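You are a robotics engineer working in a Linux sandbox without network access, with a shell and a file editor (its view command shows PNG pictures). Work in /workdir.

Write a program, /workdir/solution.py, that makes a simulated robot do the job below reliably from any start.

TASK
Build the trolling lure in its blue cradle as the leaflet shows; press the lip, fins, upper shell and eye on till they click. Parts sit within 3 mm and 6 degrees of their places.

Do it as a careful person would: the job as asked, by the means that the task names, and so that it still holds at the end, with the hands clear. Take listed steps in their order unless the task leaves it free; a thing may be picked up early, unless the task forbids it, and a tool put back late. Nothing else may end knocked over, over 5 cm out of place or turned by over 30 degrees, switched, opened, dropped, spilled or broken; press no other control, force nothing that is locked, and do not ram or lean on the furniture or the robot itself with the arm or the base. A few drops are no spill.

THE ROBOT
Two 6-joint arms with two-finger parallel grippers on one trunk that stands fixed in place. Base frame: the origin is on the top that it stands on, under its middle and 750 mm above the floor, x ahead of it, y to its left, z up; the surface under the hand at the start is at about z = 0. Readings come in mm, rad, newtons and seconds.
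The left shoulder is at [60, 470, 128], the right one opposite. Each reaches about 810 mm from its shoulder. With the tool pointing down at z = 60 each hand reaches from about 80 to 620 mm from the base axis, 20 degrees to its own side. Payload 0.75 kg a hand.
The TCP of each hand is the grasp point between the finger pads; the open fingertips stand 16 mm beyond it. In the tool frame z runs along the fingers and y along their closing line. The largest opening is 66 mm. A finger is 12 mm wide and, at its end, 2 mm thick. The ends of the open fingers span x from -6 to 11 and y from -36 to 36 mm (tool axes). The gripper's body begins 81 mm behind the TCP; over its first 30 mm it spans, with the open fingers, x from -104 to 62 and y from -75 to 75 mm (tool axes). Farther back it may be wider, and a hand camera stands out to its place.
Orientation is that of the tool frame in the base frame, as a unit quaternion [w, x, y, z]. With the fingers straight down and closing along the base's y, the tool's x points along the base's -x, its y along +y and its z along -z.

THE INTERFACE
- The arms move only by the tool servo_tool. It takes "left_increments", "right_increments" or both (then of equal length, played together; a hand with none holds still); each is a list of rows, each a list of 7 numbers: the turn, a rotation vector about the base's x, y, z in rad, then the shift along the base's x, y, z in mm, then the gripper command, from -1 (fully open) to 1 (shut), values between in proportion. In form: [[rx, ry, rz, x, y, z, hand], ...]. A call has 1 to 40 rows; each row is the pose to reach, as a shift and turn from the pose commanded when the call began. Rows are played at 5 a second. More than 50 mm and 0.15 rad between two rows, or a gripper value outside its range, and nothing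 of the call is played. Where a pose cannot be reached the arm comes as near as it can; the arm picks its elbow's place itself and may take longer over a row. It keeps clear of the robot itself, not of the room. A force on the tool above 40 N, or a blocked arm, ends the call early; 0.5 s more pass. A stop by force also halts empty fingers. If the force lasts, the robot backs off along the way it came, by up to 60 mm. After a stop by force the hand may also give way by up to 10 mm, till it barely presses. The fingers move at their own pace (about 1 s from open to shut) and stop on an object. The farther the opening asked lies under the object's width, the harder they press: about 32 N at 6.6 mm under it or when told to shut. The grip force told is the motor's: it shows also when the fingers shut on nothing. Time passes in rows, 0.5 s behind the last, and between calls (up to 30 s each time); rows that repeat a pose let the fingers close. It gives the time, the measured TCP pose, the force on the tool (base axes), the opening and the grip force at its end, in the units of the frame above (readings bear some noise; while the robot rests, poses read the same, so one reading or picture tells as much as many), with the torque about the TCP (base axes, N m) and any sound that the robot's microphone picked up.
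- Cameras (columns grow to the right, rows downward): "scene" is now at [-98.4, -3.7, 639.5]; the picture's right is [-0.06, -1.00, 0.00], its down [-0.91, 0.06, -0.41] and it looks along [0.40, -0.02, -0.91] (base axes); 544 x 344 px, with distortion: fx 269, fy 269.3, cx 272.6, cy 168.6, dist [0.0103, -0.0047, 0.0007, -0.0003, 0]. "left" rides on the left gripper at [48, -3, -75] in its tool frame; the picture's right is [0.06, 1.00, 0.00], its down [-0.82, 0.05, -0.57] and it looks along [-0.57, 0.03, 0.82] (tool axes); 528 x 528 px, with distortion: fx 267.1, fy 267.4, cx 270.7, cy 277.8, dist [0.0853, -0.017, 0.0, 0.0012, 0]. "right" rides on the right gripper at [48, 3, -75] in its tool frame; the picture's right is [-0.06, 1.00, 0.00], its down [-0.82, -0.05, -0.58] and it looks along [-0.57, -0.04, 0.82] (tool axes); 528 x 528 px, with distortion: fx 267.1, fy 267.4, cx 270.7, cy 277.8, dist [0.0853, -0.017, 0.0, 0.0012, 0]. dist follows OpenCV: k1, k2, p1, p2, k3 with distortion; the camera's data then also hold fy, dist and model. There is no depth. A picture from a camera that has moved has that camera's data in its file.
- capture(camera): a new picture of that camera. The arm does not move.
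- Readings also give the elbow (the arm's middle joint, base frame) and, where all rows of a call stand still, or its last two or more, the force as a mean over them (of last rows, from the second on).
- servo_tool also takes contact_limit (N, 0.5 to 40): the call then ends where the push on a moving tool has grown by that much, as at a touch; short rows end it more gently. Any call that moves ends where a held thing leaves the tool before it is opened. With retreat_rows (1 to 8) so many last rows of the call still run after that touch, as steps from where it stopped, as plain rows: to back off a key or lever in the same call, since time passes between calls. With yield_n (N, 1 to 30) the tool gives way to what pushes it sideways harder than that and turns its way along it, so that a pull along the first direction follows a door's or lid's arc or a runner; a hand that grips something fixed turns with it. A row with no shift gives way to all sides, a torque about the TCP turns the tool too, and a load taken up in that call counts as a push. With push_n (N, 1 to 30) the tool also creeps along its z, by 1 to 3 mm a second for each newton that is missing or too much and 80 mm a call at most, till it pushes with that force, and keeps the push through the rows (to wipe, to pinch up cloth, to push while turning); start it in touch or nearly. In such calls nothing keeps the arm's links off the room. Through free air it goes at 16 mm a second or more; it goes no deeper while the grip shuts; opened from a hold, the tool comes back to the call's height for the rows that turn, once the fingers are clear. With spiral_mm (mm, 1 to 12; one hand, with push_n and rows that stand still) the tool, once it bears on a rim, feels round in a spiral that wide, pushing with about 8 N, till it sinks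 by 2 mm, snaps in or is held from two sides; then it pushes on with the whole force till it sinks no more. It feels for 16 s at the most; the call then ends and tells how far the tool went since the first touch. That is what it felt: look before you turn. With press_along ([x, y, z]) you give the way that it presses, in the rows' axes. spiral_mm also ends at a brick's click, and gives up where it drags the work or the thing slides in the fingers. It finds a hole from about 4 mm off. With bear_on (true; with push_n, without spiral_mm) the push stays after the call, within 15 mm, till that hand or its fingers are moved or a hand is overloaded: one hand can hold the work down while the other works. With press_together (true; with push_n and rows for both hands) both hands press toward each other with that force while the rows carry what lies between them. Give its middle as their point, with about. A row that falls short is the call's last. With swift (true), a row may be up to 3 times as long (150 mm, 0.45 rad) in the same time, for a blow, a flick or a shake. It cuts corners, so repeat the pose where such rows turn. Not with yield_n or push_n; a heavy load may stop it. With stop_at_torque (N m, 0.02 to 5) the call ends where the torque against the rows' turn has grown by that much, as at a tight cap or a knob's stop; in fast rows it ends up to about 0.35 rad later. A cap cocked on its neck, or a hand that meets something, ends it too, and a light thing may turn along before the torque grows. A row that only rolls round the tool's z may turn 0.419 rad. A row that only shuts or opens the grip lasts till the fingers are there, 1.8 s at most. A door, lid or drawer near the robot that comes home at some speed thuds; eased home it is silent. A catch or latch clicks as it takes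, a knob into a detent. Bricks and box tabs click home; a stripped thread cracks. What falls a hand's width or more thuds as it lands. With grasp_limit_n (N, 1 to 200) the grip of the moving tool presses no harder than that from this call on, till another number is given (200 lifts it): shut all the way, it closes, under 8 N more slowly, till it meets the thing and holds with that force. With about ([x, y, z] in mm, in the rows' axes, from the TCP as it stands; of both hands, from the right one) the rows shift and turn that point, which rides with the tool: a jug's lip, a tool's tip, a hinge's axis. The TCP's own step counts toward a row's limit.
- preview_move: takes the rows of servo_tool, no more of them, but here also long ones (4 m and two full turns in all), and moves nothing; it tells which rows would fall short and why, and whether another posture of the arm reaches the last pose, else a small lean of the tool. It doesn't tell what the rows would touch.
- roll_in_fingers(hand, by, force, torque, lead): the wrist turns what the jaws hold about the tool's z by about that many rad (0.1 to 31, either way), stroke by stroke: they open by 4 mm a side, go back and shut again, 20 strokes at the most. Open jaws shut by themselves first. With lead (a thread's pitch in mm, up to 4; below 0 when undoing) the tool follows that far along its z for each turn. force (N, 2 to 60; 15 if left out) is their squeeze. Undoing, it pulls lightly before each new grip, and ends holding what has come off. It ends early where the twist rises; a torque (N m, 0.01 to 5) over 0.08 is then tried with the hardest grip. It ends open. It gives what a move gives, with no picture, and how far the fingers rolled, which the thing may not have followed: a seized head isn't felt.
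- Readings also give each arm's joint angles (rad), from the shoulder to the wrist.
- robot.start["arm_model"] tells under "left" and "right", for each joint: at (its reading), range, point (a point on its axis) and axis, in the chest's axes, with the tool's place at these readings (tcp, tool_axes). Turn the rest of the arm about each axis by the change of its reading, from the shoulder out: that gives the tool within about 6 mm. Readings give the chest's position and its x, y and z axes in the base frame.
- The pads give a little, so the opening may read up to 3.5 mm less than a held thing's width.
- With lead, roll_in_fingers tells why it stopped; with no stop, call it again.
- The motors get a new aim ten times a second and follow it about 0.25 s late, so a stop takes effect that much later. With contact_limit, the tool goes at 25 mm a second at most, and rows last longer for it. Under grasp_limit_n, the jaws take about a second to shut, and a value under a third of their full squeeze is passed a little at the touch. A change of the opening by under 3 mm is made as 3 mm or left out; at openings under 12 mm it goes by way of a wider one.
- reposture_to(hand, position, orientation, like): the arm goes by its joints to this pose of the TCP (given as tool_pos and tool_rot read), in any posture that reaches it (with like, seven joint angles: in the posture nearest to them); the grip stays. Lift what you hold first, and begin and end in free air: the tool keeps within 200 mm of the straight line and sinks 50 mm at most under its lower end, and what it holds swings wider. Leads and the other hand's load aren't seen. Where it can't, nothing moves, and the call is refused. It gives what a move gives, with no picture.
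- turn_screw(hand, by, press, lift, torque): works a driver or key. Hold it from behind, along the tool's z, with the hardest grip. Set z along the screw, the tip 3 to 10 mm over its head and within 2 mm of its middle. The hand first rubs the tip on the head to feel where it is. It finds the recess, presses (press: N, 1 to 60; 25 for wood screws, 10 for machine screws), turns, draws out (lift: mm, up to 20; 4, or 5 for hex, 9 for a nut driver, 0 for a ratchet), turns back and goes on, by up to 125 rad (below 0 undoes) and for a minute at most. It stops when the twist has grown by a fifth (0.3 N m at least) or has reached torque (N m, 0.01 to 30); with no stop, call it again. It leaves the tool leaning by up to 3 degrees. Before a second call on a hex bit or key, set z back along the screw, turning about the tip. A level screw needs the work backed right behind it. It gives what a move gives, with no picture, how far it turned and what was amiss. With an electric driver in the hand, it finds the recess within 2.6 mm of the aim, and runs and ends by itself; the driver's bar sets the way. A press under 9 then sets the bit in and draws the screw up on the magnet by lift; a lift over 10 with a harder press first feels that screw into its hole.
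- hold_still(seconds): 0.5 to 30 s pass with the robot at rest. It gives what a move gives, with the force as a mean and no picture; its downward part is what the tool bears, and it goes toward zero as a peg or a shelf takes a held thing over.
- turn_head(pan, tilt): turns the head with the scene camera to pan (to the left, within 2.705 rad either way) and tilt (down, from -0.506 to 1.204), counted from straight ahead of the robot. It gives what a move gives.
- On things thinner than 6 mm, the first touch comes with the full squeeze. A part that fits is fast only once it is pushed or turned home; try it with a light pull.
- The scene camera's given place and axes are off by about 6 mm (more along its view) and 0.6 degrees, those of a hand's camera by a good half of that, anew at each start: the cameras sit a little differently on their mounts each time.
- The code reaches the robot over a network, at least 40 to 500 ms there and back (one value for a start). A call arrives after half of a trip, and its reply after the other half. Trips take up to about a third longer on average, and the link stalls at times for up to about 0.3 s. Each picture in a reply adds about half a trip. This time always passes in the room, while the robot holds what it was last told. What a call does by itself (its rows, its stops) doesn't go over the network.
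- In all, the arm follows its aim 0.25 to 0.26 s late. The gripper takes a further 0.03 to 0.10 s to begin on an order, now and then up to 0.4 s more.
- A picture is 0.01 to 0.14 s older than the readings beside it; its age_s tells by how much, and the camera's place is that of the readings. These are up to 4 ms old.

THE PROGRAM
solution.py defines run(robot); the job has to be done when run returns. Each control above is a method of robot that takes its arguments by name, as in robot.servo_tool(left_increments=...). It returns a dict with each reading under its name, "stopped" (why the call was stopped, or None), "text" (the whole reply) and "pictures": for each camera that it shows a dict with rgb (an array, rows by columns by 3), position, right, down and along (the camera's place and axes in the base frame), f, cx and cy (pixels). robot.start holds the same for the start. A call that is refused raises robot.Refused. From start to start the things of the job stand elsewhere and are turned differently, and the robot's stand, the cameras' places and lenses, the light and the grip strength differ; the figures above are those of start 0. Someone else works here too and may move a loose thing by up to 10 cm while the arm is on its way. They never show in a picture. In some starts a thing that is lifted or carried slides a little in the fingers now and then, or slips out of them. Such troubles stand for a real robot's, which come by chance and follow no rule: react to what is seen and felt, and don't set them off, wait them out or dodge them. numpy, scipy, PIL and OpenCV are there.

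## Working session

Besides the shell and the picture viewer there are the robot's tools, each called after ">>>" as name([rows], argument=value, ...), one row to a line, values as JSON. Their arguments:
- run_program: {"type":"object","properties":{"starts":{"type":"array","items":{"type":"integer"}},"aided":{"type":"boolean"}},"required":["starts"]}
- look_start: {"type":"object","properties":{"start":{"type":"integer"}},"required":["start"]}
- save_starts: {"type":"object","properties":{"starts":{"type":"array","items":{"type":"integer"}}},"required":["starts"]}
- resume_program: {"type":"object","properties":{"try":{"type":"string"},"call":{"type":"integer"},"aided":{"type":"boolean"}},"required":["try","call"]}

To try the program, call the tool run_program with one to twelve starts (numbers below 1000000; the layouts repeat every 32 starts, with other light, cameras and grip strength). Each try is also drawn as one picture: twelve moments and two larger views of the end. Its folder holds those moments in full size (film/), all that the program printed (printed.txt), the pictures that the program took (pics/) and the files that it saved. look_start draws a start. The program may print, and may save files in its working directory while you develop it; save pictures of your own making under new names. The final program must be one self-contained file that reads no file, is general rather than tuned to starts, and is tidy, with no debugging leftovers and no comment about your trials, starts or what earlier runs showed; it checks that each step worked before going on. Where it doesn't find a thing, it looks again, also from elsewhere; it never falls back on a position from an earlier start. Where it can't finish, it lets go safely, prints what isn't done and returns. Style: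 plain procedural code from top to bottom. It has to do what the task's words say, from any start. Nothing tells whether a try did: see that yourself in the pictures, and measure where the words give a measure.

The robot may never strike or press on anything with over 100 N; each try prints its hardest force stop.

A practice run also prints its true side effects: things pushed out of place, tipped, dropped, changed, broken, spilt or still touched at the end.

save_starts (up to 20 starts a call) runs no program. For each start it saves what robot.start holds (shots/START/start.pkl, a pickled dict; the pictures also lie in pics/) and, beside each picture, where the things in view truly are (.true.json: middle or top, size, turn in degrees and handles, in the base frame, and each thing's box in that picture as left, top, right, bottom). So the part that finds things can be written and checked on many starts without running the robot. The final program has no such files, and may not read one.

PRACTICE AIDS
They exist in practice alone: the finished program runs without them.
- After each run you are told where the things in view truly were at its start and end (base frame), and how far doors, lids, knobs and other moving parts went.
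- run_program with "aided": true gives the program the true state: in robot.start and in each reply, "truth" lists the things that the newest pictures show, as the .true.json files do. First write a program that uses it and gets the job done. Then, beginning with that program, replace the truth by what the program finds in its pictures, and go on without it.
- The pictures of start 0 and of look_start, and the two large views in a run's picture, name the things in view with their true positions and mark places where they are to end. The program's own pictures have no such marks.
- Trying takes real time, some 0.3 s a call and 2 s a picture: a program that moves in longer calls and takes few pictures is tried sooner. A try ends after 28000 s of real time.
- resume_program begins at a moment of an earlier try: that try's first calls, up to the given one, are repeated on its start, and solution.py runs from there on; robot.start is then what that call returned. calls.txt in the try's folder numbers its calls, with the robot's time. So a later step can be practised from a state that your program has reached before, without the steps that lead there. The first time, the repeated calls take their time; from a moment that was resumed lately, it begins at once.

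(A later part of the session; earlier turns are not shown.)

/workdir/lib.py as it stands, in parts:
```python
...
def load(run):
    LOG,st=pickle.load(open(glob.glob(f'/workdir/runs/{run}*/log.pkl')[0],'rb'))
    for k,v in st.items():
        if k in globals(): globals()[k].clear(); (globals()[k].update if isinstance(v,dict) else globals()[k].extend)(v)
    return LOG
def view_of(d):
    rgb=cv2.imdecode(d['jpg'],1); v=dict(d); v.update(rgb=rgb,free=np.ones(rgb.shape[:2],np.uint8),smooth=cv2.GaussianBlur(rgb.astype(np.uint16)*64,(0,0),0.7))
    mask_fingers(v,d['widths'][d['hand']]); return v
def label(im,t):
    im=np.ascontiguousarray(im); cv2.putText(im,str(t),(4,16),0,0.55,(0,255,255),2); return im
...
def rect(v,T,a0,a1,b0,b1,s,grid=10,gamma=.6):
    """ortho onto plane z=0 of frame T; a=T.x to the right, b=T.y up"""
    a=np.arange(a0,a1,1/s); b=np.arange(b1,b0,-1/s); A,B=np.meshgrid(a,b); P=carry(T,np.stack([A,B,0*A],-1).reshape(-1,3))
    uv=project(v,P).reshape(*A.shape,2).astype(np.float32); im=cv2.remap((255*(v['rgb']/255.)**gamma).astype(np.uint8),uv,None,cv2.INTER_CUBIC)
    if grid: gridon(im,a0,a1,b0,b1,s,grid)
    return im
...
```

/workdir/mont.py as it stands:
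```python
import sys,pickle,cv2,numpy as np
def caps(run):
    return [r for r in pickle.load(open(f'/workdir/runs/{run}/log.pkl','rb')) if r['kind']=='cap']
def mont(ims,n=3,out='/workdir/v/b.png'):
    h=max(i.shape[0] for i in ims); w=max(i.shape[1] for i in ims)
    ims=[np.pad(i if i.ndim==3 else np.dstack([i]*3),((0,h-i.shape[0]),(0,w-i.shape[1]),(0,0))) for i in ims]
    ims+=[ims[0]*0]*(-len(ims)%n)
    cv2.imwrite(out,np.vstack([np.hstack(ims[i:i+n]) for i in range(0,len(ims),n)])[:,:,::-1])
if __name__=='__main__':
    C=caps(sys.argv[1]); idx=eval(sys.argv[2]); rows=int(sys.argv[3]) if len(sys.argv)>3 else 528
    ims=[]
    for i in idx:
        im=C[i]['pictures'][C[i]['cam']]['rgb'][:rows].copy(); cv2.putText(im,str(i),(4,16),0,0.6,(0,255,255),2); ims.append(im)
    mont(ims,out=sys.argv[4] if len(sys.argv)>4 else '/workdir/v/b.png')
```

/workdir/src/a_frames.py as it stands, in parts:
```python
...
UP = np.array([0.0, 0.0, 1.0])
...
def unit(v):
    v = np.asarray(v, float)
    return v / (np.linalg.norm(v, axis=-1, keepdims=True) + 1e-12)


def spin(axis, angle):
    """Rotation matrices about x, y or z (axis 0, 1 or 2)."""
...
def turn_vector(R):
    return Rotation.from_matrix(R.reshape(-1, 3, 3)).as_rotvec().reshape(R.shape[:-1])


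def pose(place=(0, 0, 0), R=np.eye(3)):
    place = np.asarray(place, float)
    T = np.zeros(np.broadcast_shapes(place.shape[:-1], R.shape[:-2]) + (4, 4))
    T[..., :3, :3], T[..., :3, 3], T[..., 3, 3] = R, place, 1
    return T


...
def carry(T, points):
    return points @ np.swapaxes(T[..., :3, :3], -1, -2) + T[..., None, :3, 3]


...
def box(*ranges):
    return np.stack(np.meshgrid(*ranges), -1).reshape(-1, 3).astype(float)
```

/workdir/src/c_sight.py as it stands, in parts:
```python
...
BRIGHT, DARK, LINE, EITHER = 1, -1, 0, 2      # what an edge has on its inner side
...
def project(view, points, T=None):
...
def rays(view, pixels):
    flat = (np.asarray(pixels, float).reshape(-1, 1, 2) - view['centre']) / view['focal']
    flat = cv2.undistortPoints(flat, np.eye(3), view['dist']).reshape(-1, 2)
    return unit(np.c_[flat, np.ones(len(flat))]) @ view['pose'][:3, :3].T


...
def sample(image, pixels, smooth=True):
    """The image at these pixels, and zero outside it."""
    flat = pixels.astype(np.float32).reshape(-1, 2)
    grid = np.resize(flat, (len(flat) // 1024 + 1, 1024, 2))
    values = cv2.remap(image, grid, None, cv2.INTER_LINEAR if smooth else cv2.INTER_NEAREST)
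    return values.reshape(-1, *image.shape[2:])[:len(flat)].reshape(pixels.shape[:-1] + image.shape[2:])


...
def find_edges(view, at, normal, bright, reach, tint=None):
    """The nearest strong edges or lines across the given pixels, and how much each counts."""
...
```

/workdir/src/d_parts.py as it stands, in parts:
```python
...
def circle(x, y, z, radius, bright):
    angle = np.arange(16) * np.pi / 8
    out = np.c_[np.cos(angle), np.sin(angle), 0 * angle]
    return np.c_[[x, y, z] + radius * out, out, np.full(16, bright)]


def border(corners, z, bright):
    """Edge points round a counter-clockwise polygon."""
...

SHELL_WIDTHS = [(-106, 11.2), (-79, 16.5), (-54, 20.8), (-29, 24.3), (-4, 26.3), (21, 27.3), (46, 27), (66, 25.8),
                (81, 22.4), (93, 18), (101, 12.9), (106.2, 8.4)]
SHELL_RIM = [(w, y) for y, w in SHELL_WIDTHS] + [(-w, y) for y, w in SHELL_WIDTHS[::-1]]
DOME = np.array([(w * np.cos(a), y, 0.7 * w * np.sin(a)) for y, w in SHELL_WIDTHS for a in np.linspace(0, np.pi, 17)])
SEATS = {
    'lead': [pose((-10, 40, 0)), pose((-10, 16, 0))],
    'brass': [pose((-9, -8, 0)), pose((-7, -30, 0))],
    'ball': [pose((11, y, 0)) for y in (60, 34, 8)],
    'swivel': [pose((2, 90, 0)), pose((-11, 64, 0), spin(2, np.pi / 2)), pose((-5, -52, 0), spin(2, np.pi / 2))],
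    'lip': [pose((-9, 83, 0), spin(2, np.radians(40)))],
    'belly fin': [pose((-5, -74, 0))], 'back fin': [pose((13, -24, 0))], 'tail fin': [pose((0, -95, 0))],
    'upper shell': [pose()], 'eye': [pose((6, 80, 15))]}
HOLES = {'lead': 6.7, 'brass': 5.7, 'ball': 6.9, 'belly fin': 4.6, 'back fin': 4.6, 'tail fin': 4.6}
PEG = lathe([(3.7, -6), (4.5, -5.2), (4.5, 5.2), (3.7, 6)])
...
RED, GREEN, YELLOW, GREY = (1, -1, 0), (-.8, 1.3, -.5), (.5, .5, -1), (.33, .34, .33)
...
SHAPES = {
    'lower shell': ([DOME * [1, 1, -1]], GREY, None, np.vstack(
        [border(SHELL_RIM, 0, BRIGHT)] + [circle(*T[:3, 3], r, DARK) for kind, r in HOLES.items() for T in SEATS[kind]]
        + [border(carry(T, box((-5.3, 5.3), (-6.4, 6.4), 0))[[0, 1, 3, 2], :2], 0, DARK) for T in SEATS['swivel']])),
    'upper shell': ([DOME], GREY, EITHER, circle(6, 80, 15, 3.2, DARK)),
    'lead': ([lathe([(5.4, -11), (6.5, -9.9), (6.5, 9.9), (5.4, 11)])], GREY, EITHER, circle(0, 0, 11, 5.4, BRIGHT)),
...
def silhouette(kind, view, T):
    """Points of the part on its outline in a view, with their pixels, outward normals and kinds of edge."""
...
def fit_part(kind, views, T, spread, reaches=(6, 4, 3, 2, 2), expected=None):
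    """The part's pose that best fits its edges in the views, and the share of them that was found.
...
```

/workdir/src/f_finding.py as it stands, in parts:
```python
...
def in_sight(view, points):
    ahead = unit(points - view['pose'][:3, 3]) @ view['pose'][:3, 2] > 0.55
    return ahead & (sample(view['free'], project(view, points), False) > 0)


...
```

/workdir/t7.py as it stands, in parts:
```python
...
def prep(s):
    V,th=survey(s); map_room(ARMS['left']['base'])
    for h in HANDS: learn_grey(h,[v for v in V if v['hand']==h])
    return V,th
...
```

View /workdir/v/b.png

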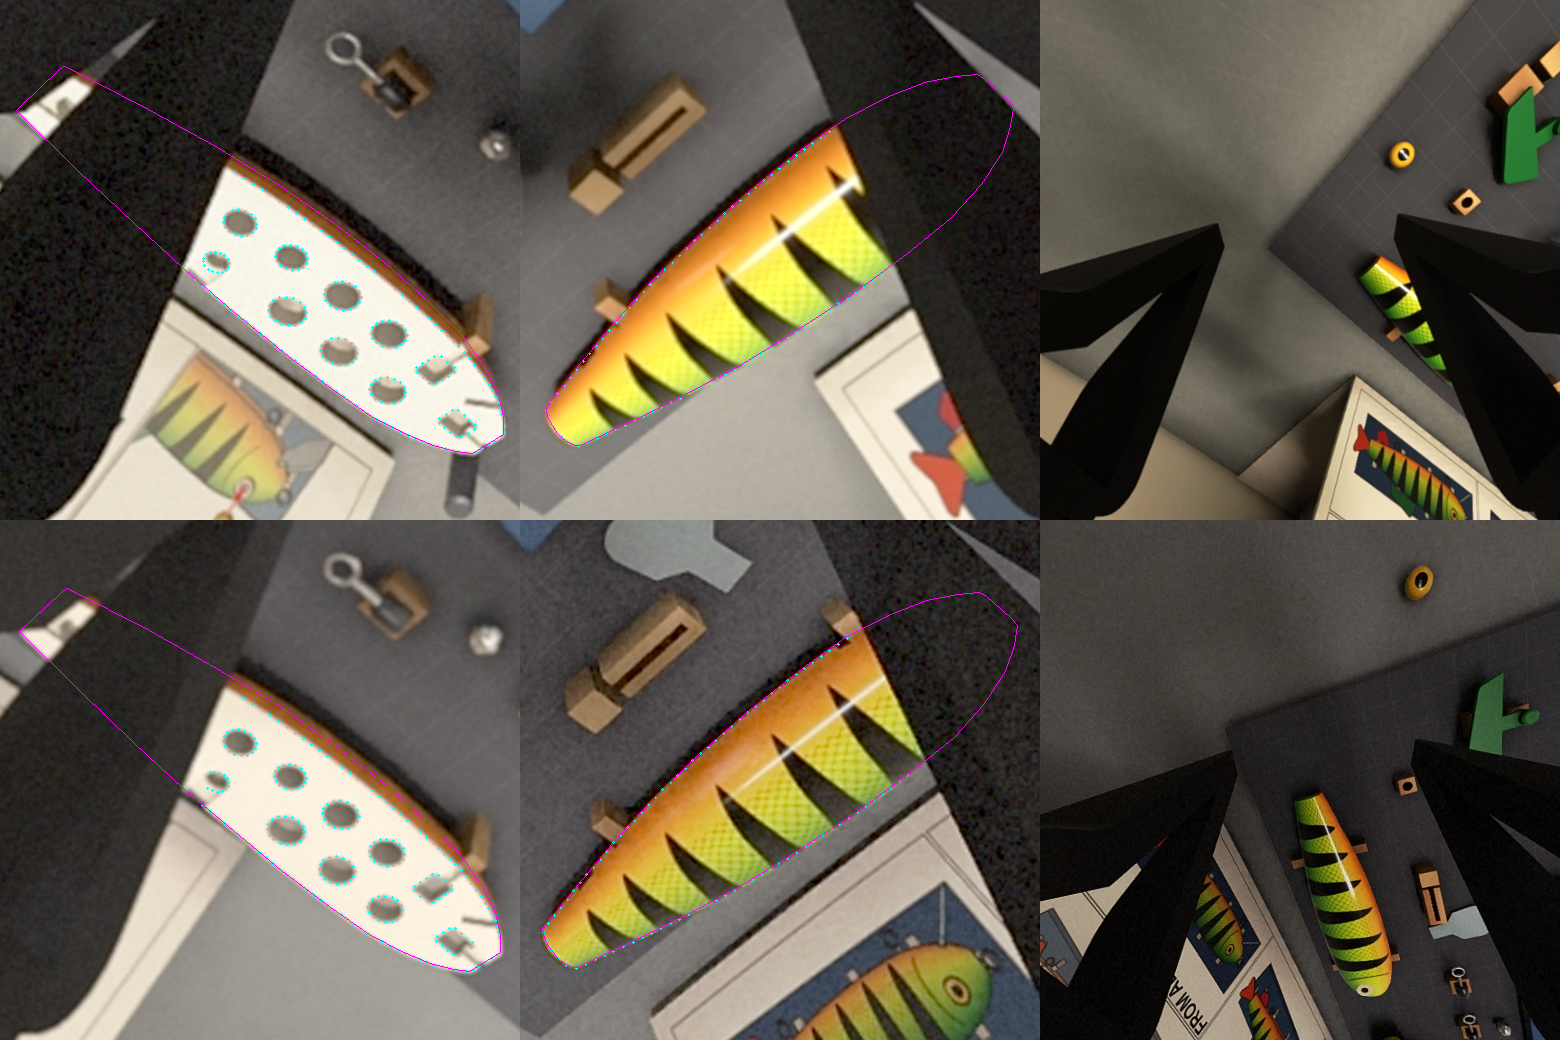

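```bash
cd /workdir; cat > t9.py <<'E'
from t7 import *
import scipy.optimize as so
VS=[]
for s in (32,33,35,36,39,40,41,43,44,46):
    V,th=prep(s); VS+=[dict(v,rgb=None) for v in V if v['hand']=='right' and in_sight(v,box(100,(-220,-180,-140,-100,-60),30)).sum()>=2]
for r in ('013_start13','013_start12'):
    L=load(r); VS+=[view_of(d) for d in L['views'] if d['tag'] in('head','tailend')]
print(len(VS))
Y=np.array([y for y,w in SHELL_WIDTHS],float); W0=np.array([w for y,w in SHELL_WIDTHS],float)
A=np.linspace(0,np.pi,25)
def dome(p):
    w,h,n=p[:12],p[12:24],p[24]; y=Y.copy(); y[0]+=p[25]; y[-1]+=p[26]
    c,s_=np.sign(np.cos(A))*abs(np.cos(A))**(2/n),abs(np.sin(A))**(2/n)
    return np.stack([np.outer(w,c),np.outer(y,1+0*c),np.outer(h,s_)],-1).reshape(-1,3)
p=np.r_[W0,.7*W0,2.4,0,0,100.15,-140,20]; p0=p.copy()
for it,reach in enumerate((4,3,2,2)):
    D=dome(p); SHAPES['upper shell']=([D],YELLOW,BRIGHT,None); T=pose(p[27:30]); data=[]
    for v in VS:
        pts,at,nrm,br=silhouette('upper shell',v,T)
        if len(at)<5: continue
        f,w=find_edges(v,at,nrm,br,reach,(.4,.6,-1)); ok=w>.9
        ray=rays(v,f[ok]); t3=rays(v,f[ok]+nrm[ok][:,::-1]*[1,-1]); N=unit(np.cross(ray,t3)); o=rays(v,f[ok]+nrm[ok])-ray; N*=np.sign((N*o).sum(1))[:,None]
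        data.append(np.c_[N,N@v['pose'][:3,3],np.linalg.norm(carry(T,pts[ok])-v['pose'][:3,3],axis=1),pts[ok]])
    data=np.vstack(data)
    def res(p):
        r=((data[:,:3]@(dome(p)+p[27:30]).T).max(1)-data[:,3])*200/data[:,4]
        return np.r_[r,(p[:12]-p0[:12])*3,(p[12:24]-p[:12]*p[17]/p[5])*.3,(p[27:]-p0[27:])*[10,10,3]]
    p=so.least_squares(res,p,loss='soft_l1',f_scale=.3,max_nfev=12).x; r=res(p)[:len(data)]
    print(it,len(data),np.median(abs(r)).round(3),p[24:])
print(p[:12]-W0); print(p[:12]); print(p[12:24],p[12:24]/p[:12])
ang=np.degrees(np.arctan2(data[:,7],data[:,5]))
print([(a,int(((ang>=a)&(ang<a+15)).sum()),round(float(np.median(r[(ang>=a)&(ang<a+15)])),2)) for a in range(0,180,15) if ((ang>=a)&(ang<a+15)).sum()])
print([(a,round(float(np.median(r[(data[:,6]>=a)&(data[:,6]<a+10)])),2)) for a in range(-110,110,10)])
pickle.dump(p,open('dome.pkl','wb'))
E
python3 t9.py
```

```text
122
0 7131 0.155 [   2.32    0.09   -0.05  100.24 -140.01   19.87]
1 6995 0.158 [   2.52    0.02    0.01  100.13 -140.01   19.88]
2 6832 0.148 [   2.72   -0.02    0.01  100.15 -140.01   19.84]Traceback (most recent call last):
  File "/workdir/t9.py", line 22, in <module>
    ray=rays(v,f[ok]); t3=rays(v,f[ok]+nrm[ok][:,::-1]*[1,-1]); N=unit(np.cross(ray,t3)); o=rays(v,f[ok]+nrm[ok])-ray; N*=np.sign((N*o).sum(1))[:,None]
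  File "/workdir/src/c_sight.py", line 69, in rays
    flat = cv2.undistortPoints(flat, np.eye(3), view['dist']).reshape(-1, 2)
           ~~~~~~~~~~~~~~~~~~~^^^^^^^^^^^^^^^^^^^^^^^^^^^^^^^
cv2.error: OpenCV(4.12.0) /io/opencv/modules/calib3d/src/undistort.dispatch.cpp:347: error: (-215:Assertion failed) CV_IS_MAT(_src) && CV_IS_MAT(_dst) && (_src->rows == 1 || _src->cols == 1) && (_dst->rows == 1 || _dst->cols == 1) && _src->cols + _src->rows - 1 == _dst->rows + _dst->cols - 1 && (CV_MAT_TYPE(_src->type) == CV_32FC2 || CV_MAT_TYPE(_src->type) == CV_64FC2) && (CV_MAT_TYPE(_dst->type) == CV_32FC2 || CV_MAT_TYPE(_dst->type) == CV_64FC2) in function 'cvUndistortPointsInternal'
```

```bash
cd /workdir; sed -i 's/ok=w>.9$/ok=w>.9\n        if not ok.any(): continue/; s/max_nfev=12/max_nfev=25,x_scale="jac"/; s/(4,3,2,2)/(4,3,3,2,2,2)/' t9.py; python3 t9.py
```

```text
122
0 7131 0.148 [   3.01    0.05   -0.04  100.24 -140.01   19.88]
1 6996 0.163 [   3.05   -0.02    0.02  100.14 -140.03   19.85]
2 6990 0.154 [   2.89   -0.01    0.03  100.17 -140.02   19.85]
3 6788 0.146 [   2.9    -0.03    0.08  100.21 -140.08   19.78]
4 6767 0.157 [   2.9     0.15    0.23  100.22 -140.23   19.77]
5 6723 0.165 [   2.96   -0.03    0.07  100.19 -140.06   19.75]
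[-1.29  0.32 -1.46 -0.92 -0.34 -1.01 -0.74 -0.91 -0.97 -1.   -1.08 -1.48]
[ 9.91 16.82 19.34 23.38 25.96 26.29 26.26 24.89 21.43 17.   11.82  6.92]
[ 8.12 -0.86 14.48 16.34 17.19 18.77 18.22 17.84 16.15 13.38  9.61  6.23] [ 0.82 -0.05  0.75  0.7   0.66  0.71  0.69  0.72  0.75  0.79  0.81  0.9 ]
[(0, 110, 0.27), (15, 528, -0.04), (30, 1058, 0.02), (45, 96, 0.02), (60, 72, 0.02), (75, 41, -0.05), (90, 75, -0.09), (105, 53, -0.0), (120, 84, -0.03), (135, 79, 0.01), (150, 118, 0.02), (165, 4394, -0.0)]
[(-110, -0.05), (-100, -0.04), (-90, 0.3), (-80, 0.73), (-70, 0.14), (-60, 0.01), (-50, -0.1), (-40, -0.21), (-30, -0.27), (-20, -0.07), (-10, 0.24), (0, -0.01), (10, -0.03), (20, -0.02), (30, -0.05), (40, 0.06), (50, -0.07), (60, 0.1), (70, 0.04), (80, 0.07), (90, 0.1), (100, 0.03)]
```

```bash
cd /workdir; grep -o '"name": "upper[^}]*}' shots/0/pics/000_scene.true.json | head -1; python3 - <<'E'
import json
print([t for t in json.load(open('/workdir/shots/0/pics/000_scene.true.json'))['things'] if 'upper' in t['name']])
s=open('/workdir/t9.py').read()
s=s.replace("w,h,n=p[:12],p[12:24],p[24]","w,h,n=W0+p[0],p[1]*W0+p[2]+p[3]*Y/100,p[24]")
s=s.replace("p=np.r_[W0,.7*W0,2.4,0,0,100.15,-140,20]","p=np.r_[0,.6,2.5,np.zeros(21),2.8,0,0,100.15,-140,20.5]")
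s=s.replace("(p[:12]-p0[:12])*3,(p[12:24]-p[:12]*p[17]/p[5])*.3,(p[27:]-p0[27:])*[10,10,3]","p[4:24],(p[27:]-p0[27:])*[1,10,.3]")
s=s.replace("p[24:])\n","p[:4],p[24:])\n").replace("print(p[:12]-W0); print(p[:12]); print(p[12:24],p[12:24]/p[:12])\n","")
open('/workdir/t9.py','w').write(s)
E
python3 t9.py
```

```text
"name": "upper lure shell", "centre": [318.0, -190.0, 30.0], "size": [212.0, 54.0, 19.0], "yaw": -90.0, "tilt": 0, "foot_top_z": [20.0, 39.0], "box": [290, 108, 367, 126]}
[{'name': 'upper lure shell', 'centre': [318.0, -190.0, 30.0], 'size': [212.0, 54.0, 19.0], 'yaw': -90.0, 'tilt': 0, 'foot_top_z': [20.0, 39.0], 'box': [290, 108, 367, 126]}]
122
0 7068 0.177 [-0.85  0.66  0.76  0.61] [   2.91    0.7     0.39   99.97 -140.73   19.82]
1 6984 0.169 [-0.86  0.67  0.75  0.52] [   2.83    0.56    0.4    99.95 -140.69   19.81]
2 6966 0.169 [-0.86  0.66  0.89  0.55] [   2.86    0.6     0.42   99.95 -140.73   19.81]
3 6763 0.155 [-0.83  0.68  0.72  0.51] [   2.77    0.6     0.46   99.99 -140.75   19.77]
4 6758 0.157 [-0.82  0.68  0.74  0.54] [   2.78    0.59    0.47   99.99 -140.75   19.76]
5 6750 0.156 [-0.83  0.68  0.75  0.53] [   2.78    0.59    0.48   99.99 -140.76   19.76]
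[(0, 21, 1.03), (15, 427, -0.16), (30, 1208, 0.0), (45, 95, -0.02), (60, 80, 0.04), (75, 46, -0.2), (90, 43, -0.07), (105, 79, 0.05), (120, 79, -0.12), (135, 74, 0.09), (150, 136, 0.07), (165, 4462, 0.0)]
[(-110, -0.01), (-100, -0.05), (-90, -0.03), (-80, 0.4), (-70, -0.03), (-60, 0.02), (-50, -0.01), (-40, -0.08), (-30, -0.14), (-20, -0.18), (-10, -0.02), (0, -0.02), (10, 0.04), (20, 0.13), (30, 0.03), (40, 0.12), (50, 0.0), (60, 0.1), (70, 0.03), (80, 0.1), (90, -0.03), (100, 0.1)]
```

```bash
cd /workdir; python3 - <<'E'
s=open('src/d_parts.py').read()
a=s.index("DOME = "); b=s.index("SEATS = {")
s=s[:a]+'''

def on_dome(x, y):
    """The point of the upper shell's outside over (x, y)."""
    width = np.interp(y, *np.transpose(SHELL_WIDTHS))
    rise = np.maximum(1 - np.abs(x / (width - 0.6)) ** 2.8, 0) ** (1 / 2.8)
    return np.stack(np.broadcast_arrays(x, y, rise * (0.68 * width + 0.5 + 0.005 * y)), -1)


DOME = np.vstack([on_dome((w - 0.6) * np.sin(np.linspace(-np.pi / 2, np.pi / 2, 21) * np.linspace(-1, 1, 21) ** 2
                                             * -0.3 + np.linspace(-np.pi / 2, np.pi / 2, 21) * 1.3), y)
                  for y, w in SHELL_WIDTHS])
'''+s[b:]
s=s.replace("""DOME = np.vstack([on_dome((w - 0.6) * np.sin(np.linspace(-np.pi / 2, np.pi / 2, 21) * np.linspace(-1, 1, 21) ** 2
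                                             * -0.3 + np.linspace(-np.pi / 2, np.pi / 2, 21) * 1.3), y)
                  for y, w in SHELL_WIDTHS])""","""ACROSS = np.outer((-1, 1), (1, .997, .98, .95, .9, .82, .72, .6, .45, .27, .1)).ravel()
DOME = np.vstack([on_dome((w - 0.6) * ACROSS, y) for y, w in SHELL_WIDTHS])""")
open('src/d_parts.py','w').write(s)
E
cat > t10.py <<'E'
from t7 import *
S=7; xs=np.arange(-28,28,1/S); ys=np.arange(-110,110,1/S); X,Yy=np.meshgrid(xs,ys,indexing='ij')
def tex(VS,T,P,N,minc=.55):
    num=0;den=0
    for v in VS:
        W=carry(T,P.reshape(-1,3)).reshape(P.shape); d=v['pose'][:3,3]-W; dist=np.linalg.norm(d,axis=-1)
        w=in_sight(v,W)*np.clip(((d/dist[...,None])*N).sum(-1)-minc,0,1)*(120/dist)**4
        c=sample(v['rgb'],project(v,W)).astype(np.float32)
        if w.sum()>0: num=num+w[...,None]*c*120/np.average(c.mean(-1),weights=w); den=den+w
    return np.clip(num/(den[...,None]+1e-9),0,255).astype(np.uint8)
U=[];Lo=[]
for s in (32,33,35,36,40,41,43,44):
    V,th=prep(s)
    U+=[v for v in V if v['hand']=='right' and in_sight(v,box(100,(-220,-180,-140,-100,-60),30)).sum()>=2 and v['pose'][0,3]>0]
    Lo+=[v for v in V if v['hand']=='left' and in_sight(v,box(100,(220,180,140,100,60),30)).sum()>=2 and v['pose'][0,3]>30]
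for r in ('013_start13','013_start12'):
    L=load(r); U+=[view_of(d) for d in L['views'] if d['tag'] in('head','tailend')]
P=on_dome(X,Yy); gx,gy=np.gradient(P[...,2],1/S); N=unit(np.dstack([-gx,-gy,1+0*gx]))
a=tex(U,pose((100.05,-140.1,20)),P,N,.3); b=tex(Lo,pose((100.1,129,34.1)),np.dstack([X,Yy,0*X]),UP)
pickle.dump((a,b),open('tex.pkl','wb'))
def grid(im):
    im=im.copy()
    for y in range(-110,110,10):
        cv2.putText(im,str(y),((y+110)*S-8,10),0,.4,(0,255,255),1)
        for x in range(-20,30,10): cv2.circle(im,((y+110)*S,(x+28)*S),1,(255,0,255),-1)
    return im
mont([grid(a),grid(b)],1)
E
python3 t10.py
```

```text
(no output)
```

View /workdir/v/b.png

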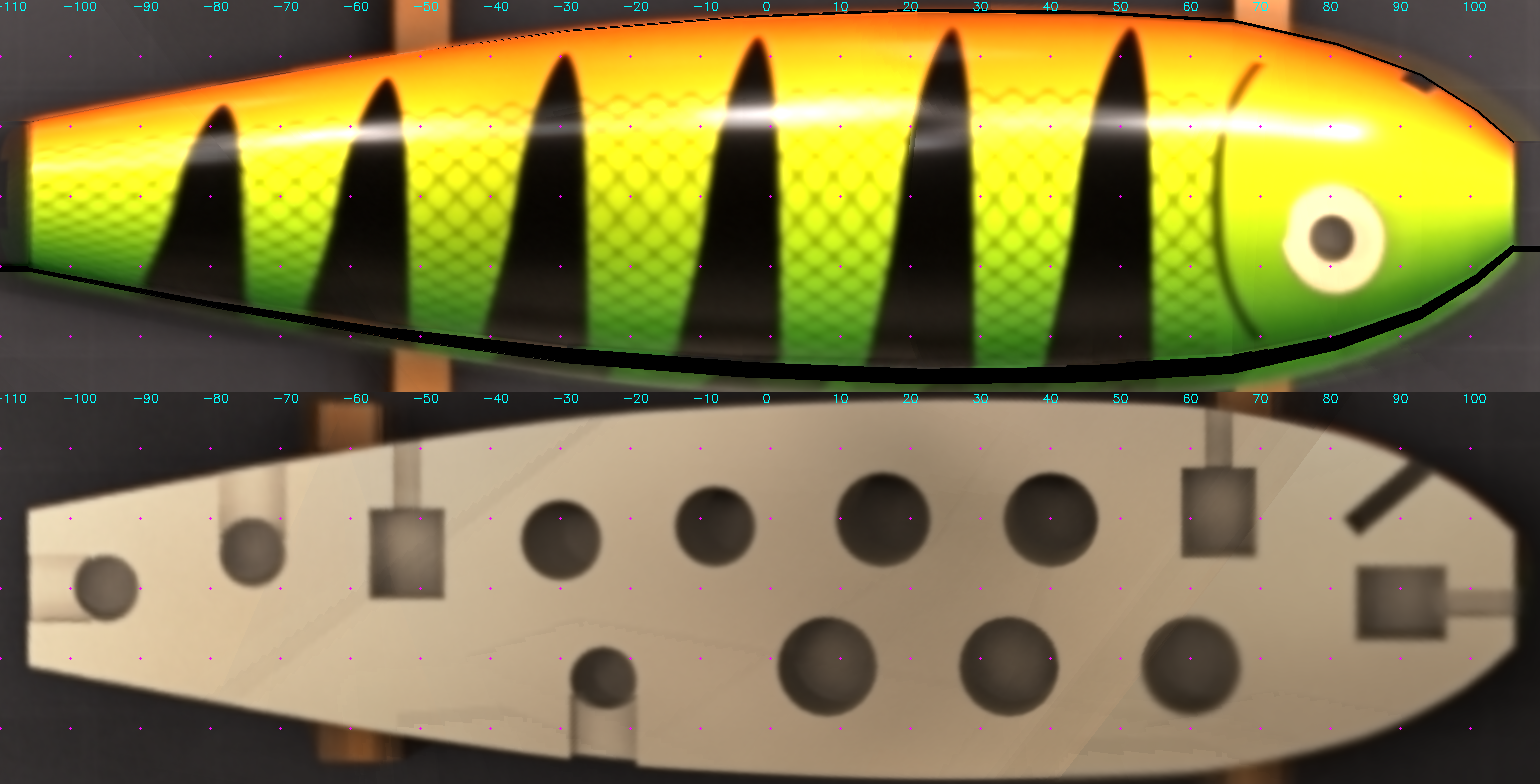

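```bash
cd /workdir; cat > t11.py <<'E'
from lib import *
import scipy.optimize as so
a,b=pickle.load(open('tex.pkl','rb')); S=7
def edge(img,P,N,r=1.5):
    t=np.arange(-r,r,.05); Q=P[:,None]+t[:,None]*N[:,None]; pr=cv2.remap(cv2.GaussianBlur(img.astype(np.float32),(0,0),1),((Q[...,1]+110)*S).astype(np.float32),((Q[...,0]+28)*S).astype(np.float32),1)
    g=np.abs(np.gradient(pr,axis=1))**3; return P+N*((g*t).sum(1)/g.sum(1))[:,None]
g=b.mean(2); an=np.arange(32)*np.pi/16; N=np.c_[np.cos(an),np.sin(an)]
def circ(img,c,r):
    E=edge(img,c+r*N,N,1.2); return so.least_squares(lambda p:np.linalg.norm(E-p[:2],axis=1)-p[2],[*c,r],loss='cauchy',f_scale=.1).x
for k,r in HOLES.items():
    for T in SEATS[k]: print(k,circ(g,T[:2,3],r))
for T in SEATS['swivel']:
    o=[]
    for ax,h,al in ((0,5.3,np.array([-4,-3,3,4.])),(1,6.4,np.array([-4,-3,3,4.]))):
        for sg in (-1,1):
            P=np.zeros((4,3)); P[:,ax]=sg*h; P[:,1-ax]=al; E=edge(g,carry(T,P)[:,:2],np.tile(T[:2,ax],(4,1)),1.2); o.append(((E-T[:2,3])@T[:2,ax]).mean())
    print('swivel',np.round(o,2))
T=SEATS['lip'][0]
for sg in (-1,1):
    P=box(sg*1.7,(1.5,4,7,10,12),0); E=edge(g,carry(T,P)[:,:2],np.tile(T[:2,0],(5,1)),1.2); print('slot',(E-T[:2,3])@T[:2,0])
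E=edge(g,carry(T,box((-.7,0,.7),0,0))[:,:2],np.tile(T[:2,1],(3,1)),1.5); print('slot end',(E-T[:2,3])@T[:2,1])
ys=np.array([-103,-92,-85,-65,-60,-45,-35,-15,-4,10,21,34,46,58,70,76,81,87,97,101,104.]); w=np.interp(ys,*np.transpose(SHELL_WIDTHS))
for sg in (-1,1): print('rim',sg*edge(g,np.c_[sg*w,ys],np.tile([1,0],(len(ys),1)),1.0)[:,0]-w)
print('ends',edge(g,np.array([[-7,-106],[7,-106],[-4,106],[6,106.]]),np.tile([0,1],(4,1)))[:,1])
ga=a.mean(2); print('eye',circ(ga,np.array([6,80.]),3.2),circ(a[...,2],np.array([6,80.3]),7.4),on_dome(6.,80.))
# stripes
dark=cv2.GaussianBlur(a[...,1].astype(np.float32),(0,0),1)
for y0 in (-78,-55,-29.5,-2,25.5,51):
    w=np.interp(y0,*np.transpose(SHELL_WIDTHS)); row=[]
    for f in (-.72,-.6,-.2,0,.3,.6):
        pr=dark[int(round((f*w+28)*S))]; i=int((y0+110)*S); gr=np.gradient(pr); lo=i-90+gr[i-90:i].argmin(); hi=i+gr[i:i+60].argmax(); row.append((lo/S-110-y0,hi/S-110-y0))
    col=dark[:,int((y0+110+.5)*S)]; j=int((28-w*.95)*S); tip=(j+np.gradient(col)[j:j+40].argmin())/S-28
    print(y0,round(w,1),np.round(row,1).tolist(),'tip',round(tip,1),round(tip/w,2))
E
python3 t11.py
```

```text
lead [-9.81 40.07  6.69]
lead [-9.83 16.08  6.68]
brass [-8.86 -7.9   5.68]
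brass [ -6.89 -29.89   5.68]
ball [11.06 60.07  7.01]
ball [11.16 34.07  7.05]
ball [11.15  8.12  7.05]
belly fin [ -5.16 -74.01   4.84]
back fin [ 13.05 -23.87   4.68]
tail fin [ -0.05 -94.92   4.67]
swivel [-5.22  5.36 -6.28  6.52]
swivel [-5.28  5.34 -6.53  6.25]
swivel [-5.27  5.41 -6.46  6.42]
slot [-1.54 -1.6  -1.6  -1.61 -1.66]
slot [1.78 1.83 1.81 1.82 1.81]
slot end [-0.21 -0.22 -0.23]
rim [-0.02 -0.1  -0.11 -0.05 -0.12 -0.08 -0.05  0.02 -0.24 -0.19  0.06  0.17 -0.34 -0.13 -0.42 -0.32 -0.18 -0.02 -0.11 -0.2  -0.11]
rim [-0.12 -0.16 -0.15 -0.04 -0.04 -0.04  0.06  0.23 -0.    0.07  0.28  0.47  0.61  0.16 -0.11  0.01 -0.12  0.11  0.01 -0.12 -0.04]
ends [-106.09 -106.07  106.31  106.32]
eye [ 5.98 80.25  3.21] [ 6.44 80.63  7.27] [ 6.   80.   16.13]
-78 16.7 [[-1.6, 1.0], [-3.0, 1.7], [-6.1, 2.6], [-7.1, 2.7], [-8.4, 2.7], [-10.7, 2.9]] tip -12.9 -0.77
-55 20.6 [[-1.7, 1.6], [-3.0, 2.1], [-6.0, 3.0], [-6.9, 3.1], [-8.3, 3.3], [-10.4, 3.4]] tip -16.9 -0.82
-29.5 24.2 [[-2.1, 1.6], [-3.2, 2.2], [-6.2, 3.1], [-6.9, 3.2], [-8.4, 3.4], [-10.4, 3.5]] tip -20.3 -0.84
-2 26.4 [[-2.3, 1.9], [-3.4, 2.4], [-6.3, 3.1], [-7.1, 3.4], [-8.1, 3.4], [-10.1, 3.4]] tip -22.7 -0.86
25.5 27.2 [[-2.4, 2.2], [-3.5, 2.6], [-6.4, 3.4], [-7.1, 3.5], [-8.4, 3.6], [-10.1, 3.6]] tip -23.9 -0.88
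51 26.7 [[-2.6, 2.3], [-3.9, 2.7], [-6.6, 3.3], [-7.3, 3.4], [-8.4, 3.6], [-10.1, 3.6]] tip -24.0 -0.9
```

```bash
cd /workdir; python3 - <<'E'
s=open('src/d_parts.py').read()
s=s.replace("HOLES = {'lead': 6.7, 'brass': 5.7, 'ball': 6.9, 'belly fin': 4.6, 'back fin': 4.6, 'tail fin': 4.6}",
"HOLES = {'lead': 6.7, 'brass': 5.7, 'ball': 7.0, 'belly fin': 4.7, 'back fin': 4.7, 'tail fin': 4.7}")
s=s.replace("""SHELL_WIDTHS = [(-106, 11.2), (-79, 16.5), (-54, 20.8), (-29, 24.3), (-4, 26.3), (21, 27.3), (46, 27), (66, 25.8),
                (81, 22.4), (93, 18), (101, 12.9), (106.2, 8.4)]""",
"""SHELL_WIDTHS = [(-106.2, 11.1), (-79, 16.4), (-54, 20.7), (-29, 24.3), (-10, 26.1), (10, 26.9), (34, 27.4), (52, 26.8),
                (66, 25.6), (81, 22.3), (93, 17.9), (101, 12.8), (106.2, 8.3)]""")
s=s.replace("SEATS = {",'''

def stripe_marks():
    """The edges of the upper shell's black stripes."""
    rows = []
    for centre, width in ((-80.3, 9.8), (-57, 10), (-31.5, 10.1), (-4, 10.5), (23.5, 10.6), (48.9, 10.7)):
        x = np.interp(centre + 2, *np.transpose(SHELL_WIDTHS)) * np.array([-.72, -.6, -.2, 0, .3, .6])
        for side, bend in ((-1, (4.9, 3.7, .8, 0, -1.25, -3.2)), (1, (-1.4, -.9, -.1, 0, .15, .2))):
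            y = centre + side * width / 2 + np.array(bend)
            outward = side * unit(np.c_[-np.gradient(y, x), 1 + 0 * x, 0 * x])
            rows.append(np.c_[on_dome(x, y), outward, np.full(len(x), DARK)])
    return np.vstack(rows)


SEATS = {''',1)
s=s.replace("'upper shell': ([DOME], GREY, EITHER, circle(6, 80, 15, 3.2, DARK)),","'upper shell': ([DOME], YELLOW, BRIGHT, np.vstack([stripe_marks(), circle(6, 80, 16, 3.2, EITHER)])),")
s=s.replace("""for T in SEATS['swivel']])),""","""for T in SEATS['swivel']]
        + [border(carry(SEATS['lip'][0], box((-1.7, 1.7), (-.2, 13), 0))[[0, 1, 3, 2], :2], 0, DARK)])),""")
s=s.replace("'eye': [pose((6, 80, 15))]","'eye': [pose((6, 80, 16))]")
open('src/d_parts.py','w').write(s)
E
cat > t12.py <<'E'
from t7 import *
res={}
base=SHAPES['upper shell']
for s in (32,33,35,36,40,44):
    V,th=prep(s)
    for name,sh in (('yellow',base),('grey',(base[0],GREY,EITHER,base[3]))):
        SHAPES['upper shell']=sh
        vs=[v for v in V if in_sight(v,box(100,(-220,-180,-140,-100,-60),30)).sum()>=3 and v['hand']=='right']
        for i in range(len(vs)):
            for j in range(i):
                if np.linalg.norm(vs[i]['pose'][:3,3]-vs[j]['pose'][:3,3])>120:
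                    T,sh_=fit_part('upper shell',[vs[i],vs[j]],HOMES['upper shell'][0],[.1]*3+[3]*3); res.setdefault(name,[]).append([*T[:3,3],*np.degrees(turn_vector(T[:3,:3])),sh_])
    # leaflet
    xs,ys=np.arange(130,215,1.),np.arange(-330,330,2.); spots=np.stack([*np.meshgrid(xs,ys,indexing='ij'),np.zeros((len(xs),len(ys)))],-1)
    if s in(33,36):
        vs=sorted([v for v in V if in_sight(v,box(175,(-240,-200,200,240),20)).sum()>=2],key=lambda v:-v['pose'][0,3])
        ims=[label(rect(v,pose((0,y,0),spin(0,np.pi/2)),140,280,0,160,3),int(v['pose'][1,3])) for v in vs[:2] for y in ((251,) if v['hand']=='left' else (-169,))]
        if s==36: mont(ims,2)
for k,r in res.items(): print(k,len(r),np.mean(r,0),np.std(r,0))
E
python3 t12.py
```

```text
yellow 182 [ 100.09 -140.02   20.12   -0.23   -0.43   -0.29    0.7 ] [0.27 0.17 0.25 0.13 0.58 0.12 0.05]
grey 182 [  99.99 -140.01   20.21   -0.22   -0.58   -0.3     0.76] [0.26 0.18 0.24 0.13 0.58 0.13 0.05]
```

View /workdir/v/b.png

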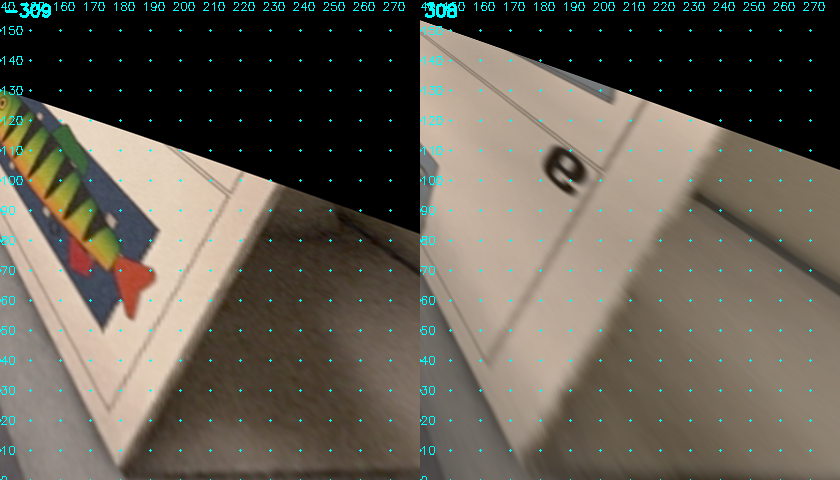

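```bash
cd /workdir; cat > t13.py <<'E'
from t7 import *
R={'yellow':[],'grey':[]}
T=pose((100.05,-140,20.1))
for s in (32,33,35,36,39,40,41,43,44,46,'013_start13','013_start12'):
    if isinstance(s,int): V,th=prep(s)
    else: V=[view_of(d) for d in load(s)['views'] if d['tag'] in('head','tailend')]
    for v in V:
        if v['hand']!='right': continue
        pts,at,n,br=silhouette('upper shell',v,T)
        if len(at)<20: continue
        d=np.linalg.norm(carry(T,pts)-v['pose'][:3,3],axis=1)
        for name,b2,tint in (('yellow',br,YELLOW),('grey',np.where(br==BRIGHT,EITHER,br),GREY)):
            f,w=find_edges(v,at,n,b2,2,tint); R[name].append(np.c_[pts,br,((f-at)*n).sum(1)*d/267,0*d+v['pose'][0,3]-100][(w>.8)&(d<230)])
for name,r in R.items():
    r=np.vstack(r); print(name)
    for tag,m in (('near rim',(r[:,0]<0)&(r[:,2]<1)),('-x side',(r[:,0]<0)&(r[:,2]>1)),('+x rim',(r[:,0]>0)&(r[:,2]<1)),('+x side',(r[:,0]>0)&(r[:,2]>1))):
        m=m&(r[:,3]==1); print(' ',tag.ljust(9),m.sum(),np.array([np.median(r[m&(abs(r[:,1]-y)<10),4]) if (m&(abs(r[:,1]-y)<10)).sum()>5 else np.nan for y in range(-95,100,19)]))
    m=r[:,3]==-1; print('  stripes',[round(float(np.median(r[m&(np.sign(r[:,0])==sg),4])),2) for sg in(-1,1)])
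E
python3 t13.py
```

```text
yellow
  near rim  1937 [ 0.4   0.08  0.37  0.28  0.15 -0.12 -0.24 -0.53 -0.46 -0.52 -0.56]
  -x side   340 [ 0.31  0.2   0.18  0.12 -0.04 -0.23 -0.24 -0.59 -0.43 -0.59   nan]
  +x rim    17 [-0.93   nan   nan   nan   nan   nan   nan   nan   nan   nan   nan]
  +x side   404 [-0.55 -0.55 -0.61 -0.43  0.03  0.36  0.17  0.08  0.59  0.6   0.06]
  stripes [-0.15, -0.07]
grey
  near rim  1881 [ 0.5   0.24  0.5   0.41  0.3   0.04 -0.04 -0.37 -0.31 -0.3  -0.41]
  -x side   336 [ 0.45  0.34  0.31  0.24  0.03 -0.11 -0.12 -0.47 -0.3    nan   nan]
  +x rim    54 [0.36 0.35 0.43  nan  nan  nan  nan  nan  nan  nan  nan]
  +x side   1303 [ 0.26 -0.3  -0.24  0.57  0.82  0.48 -0.5   0.43 -0.22  0.6   0.88]
  stripes [-0.1, -0.04]
```

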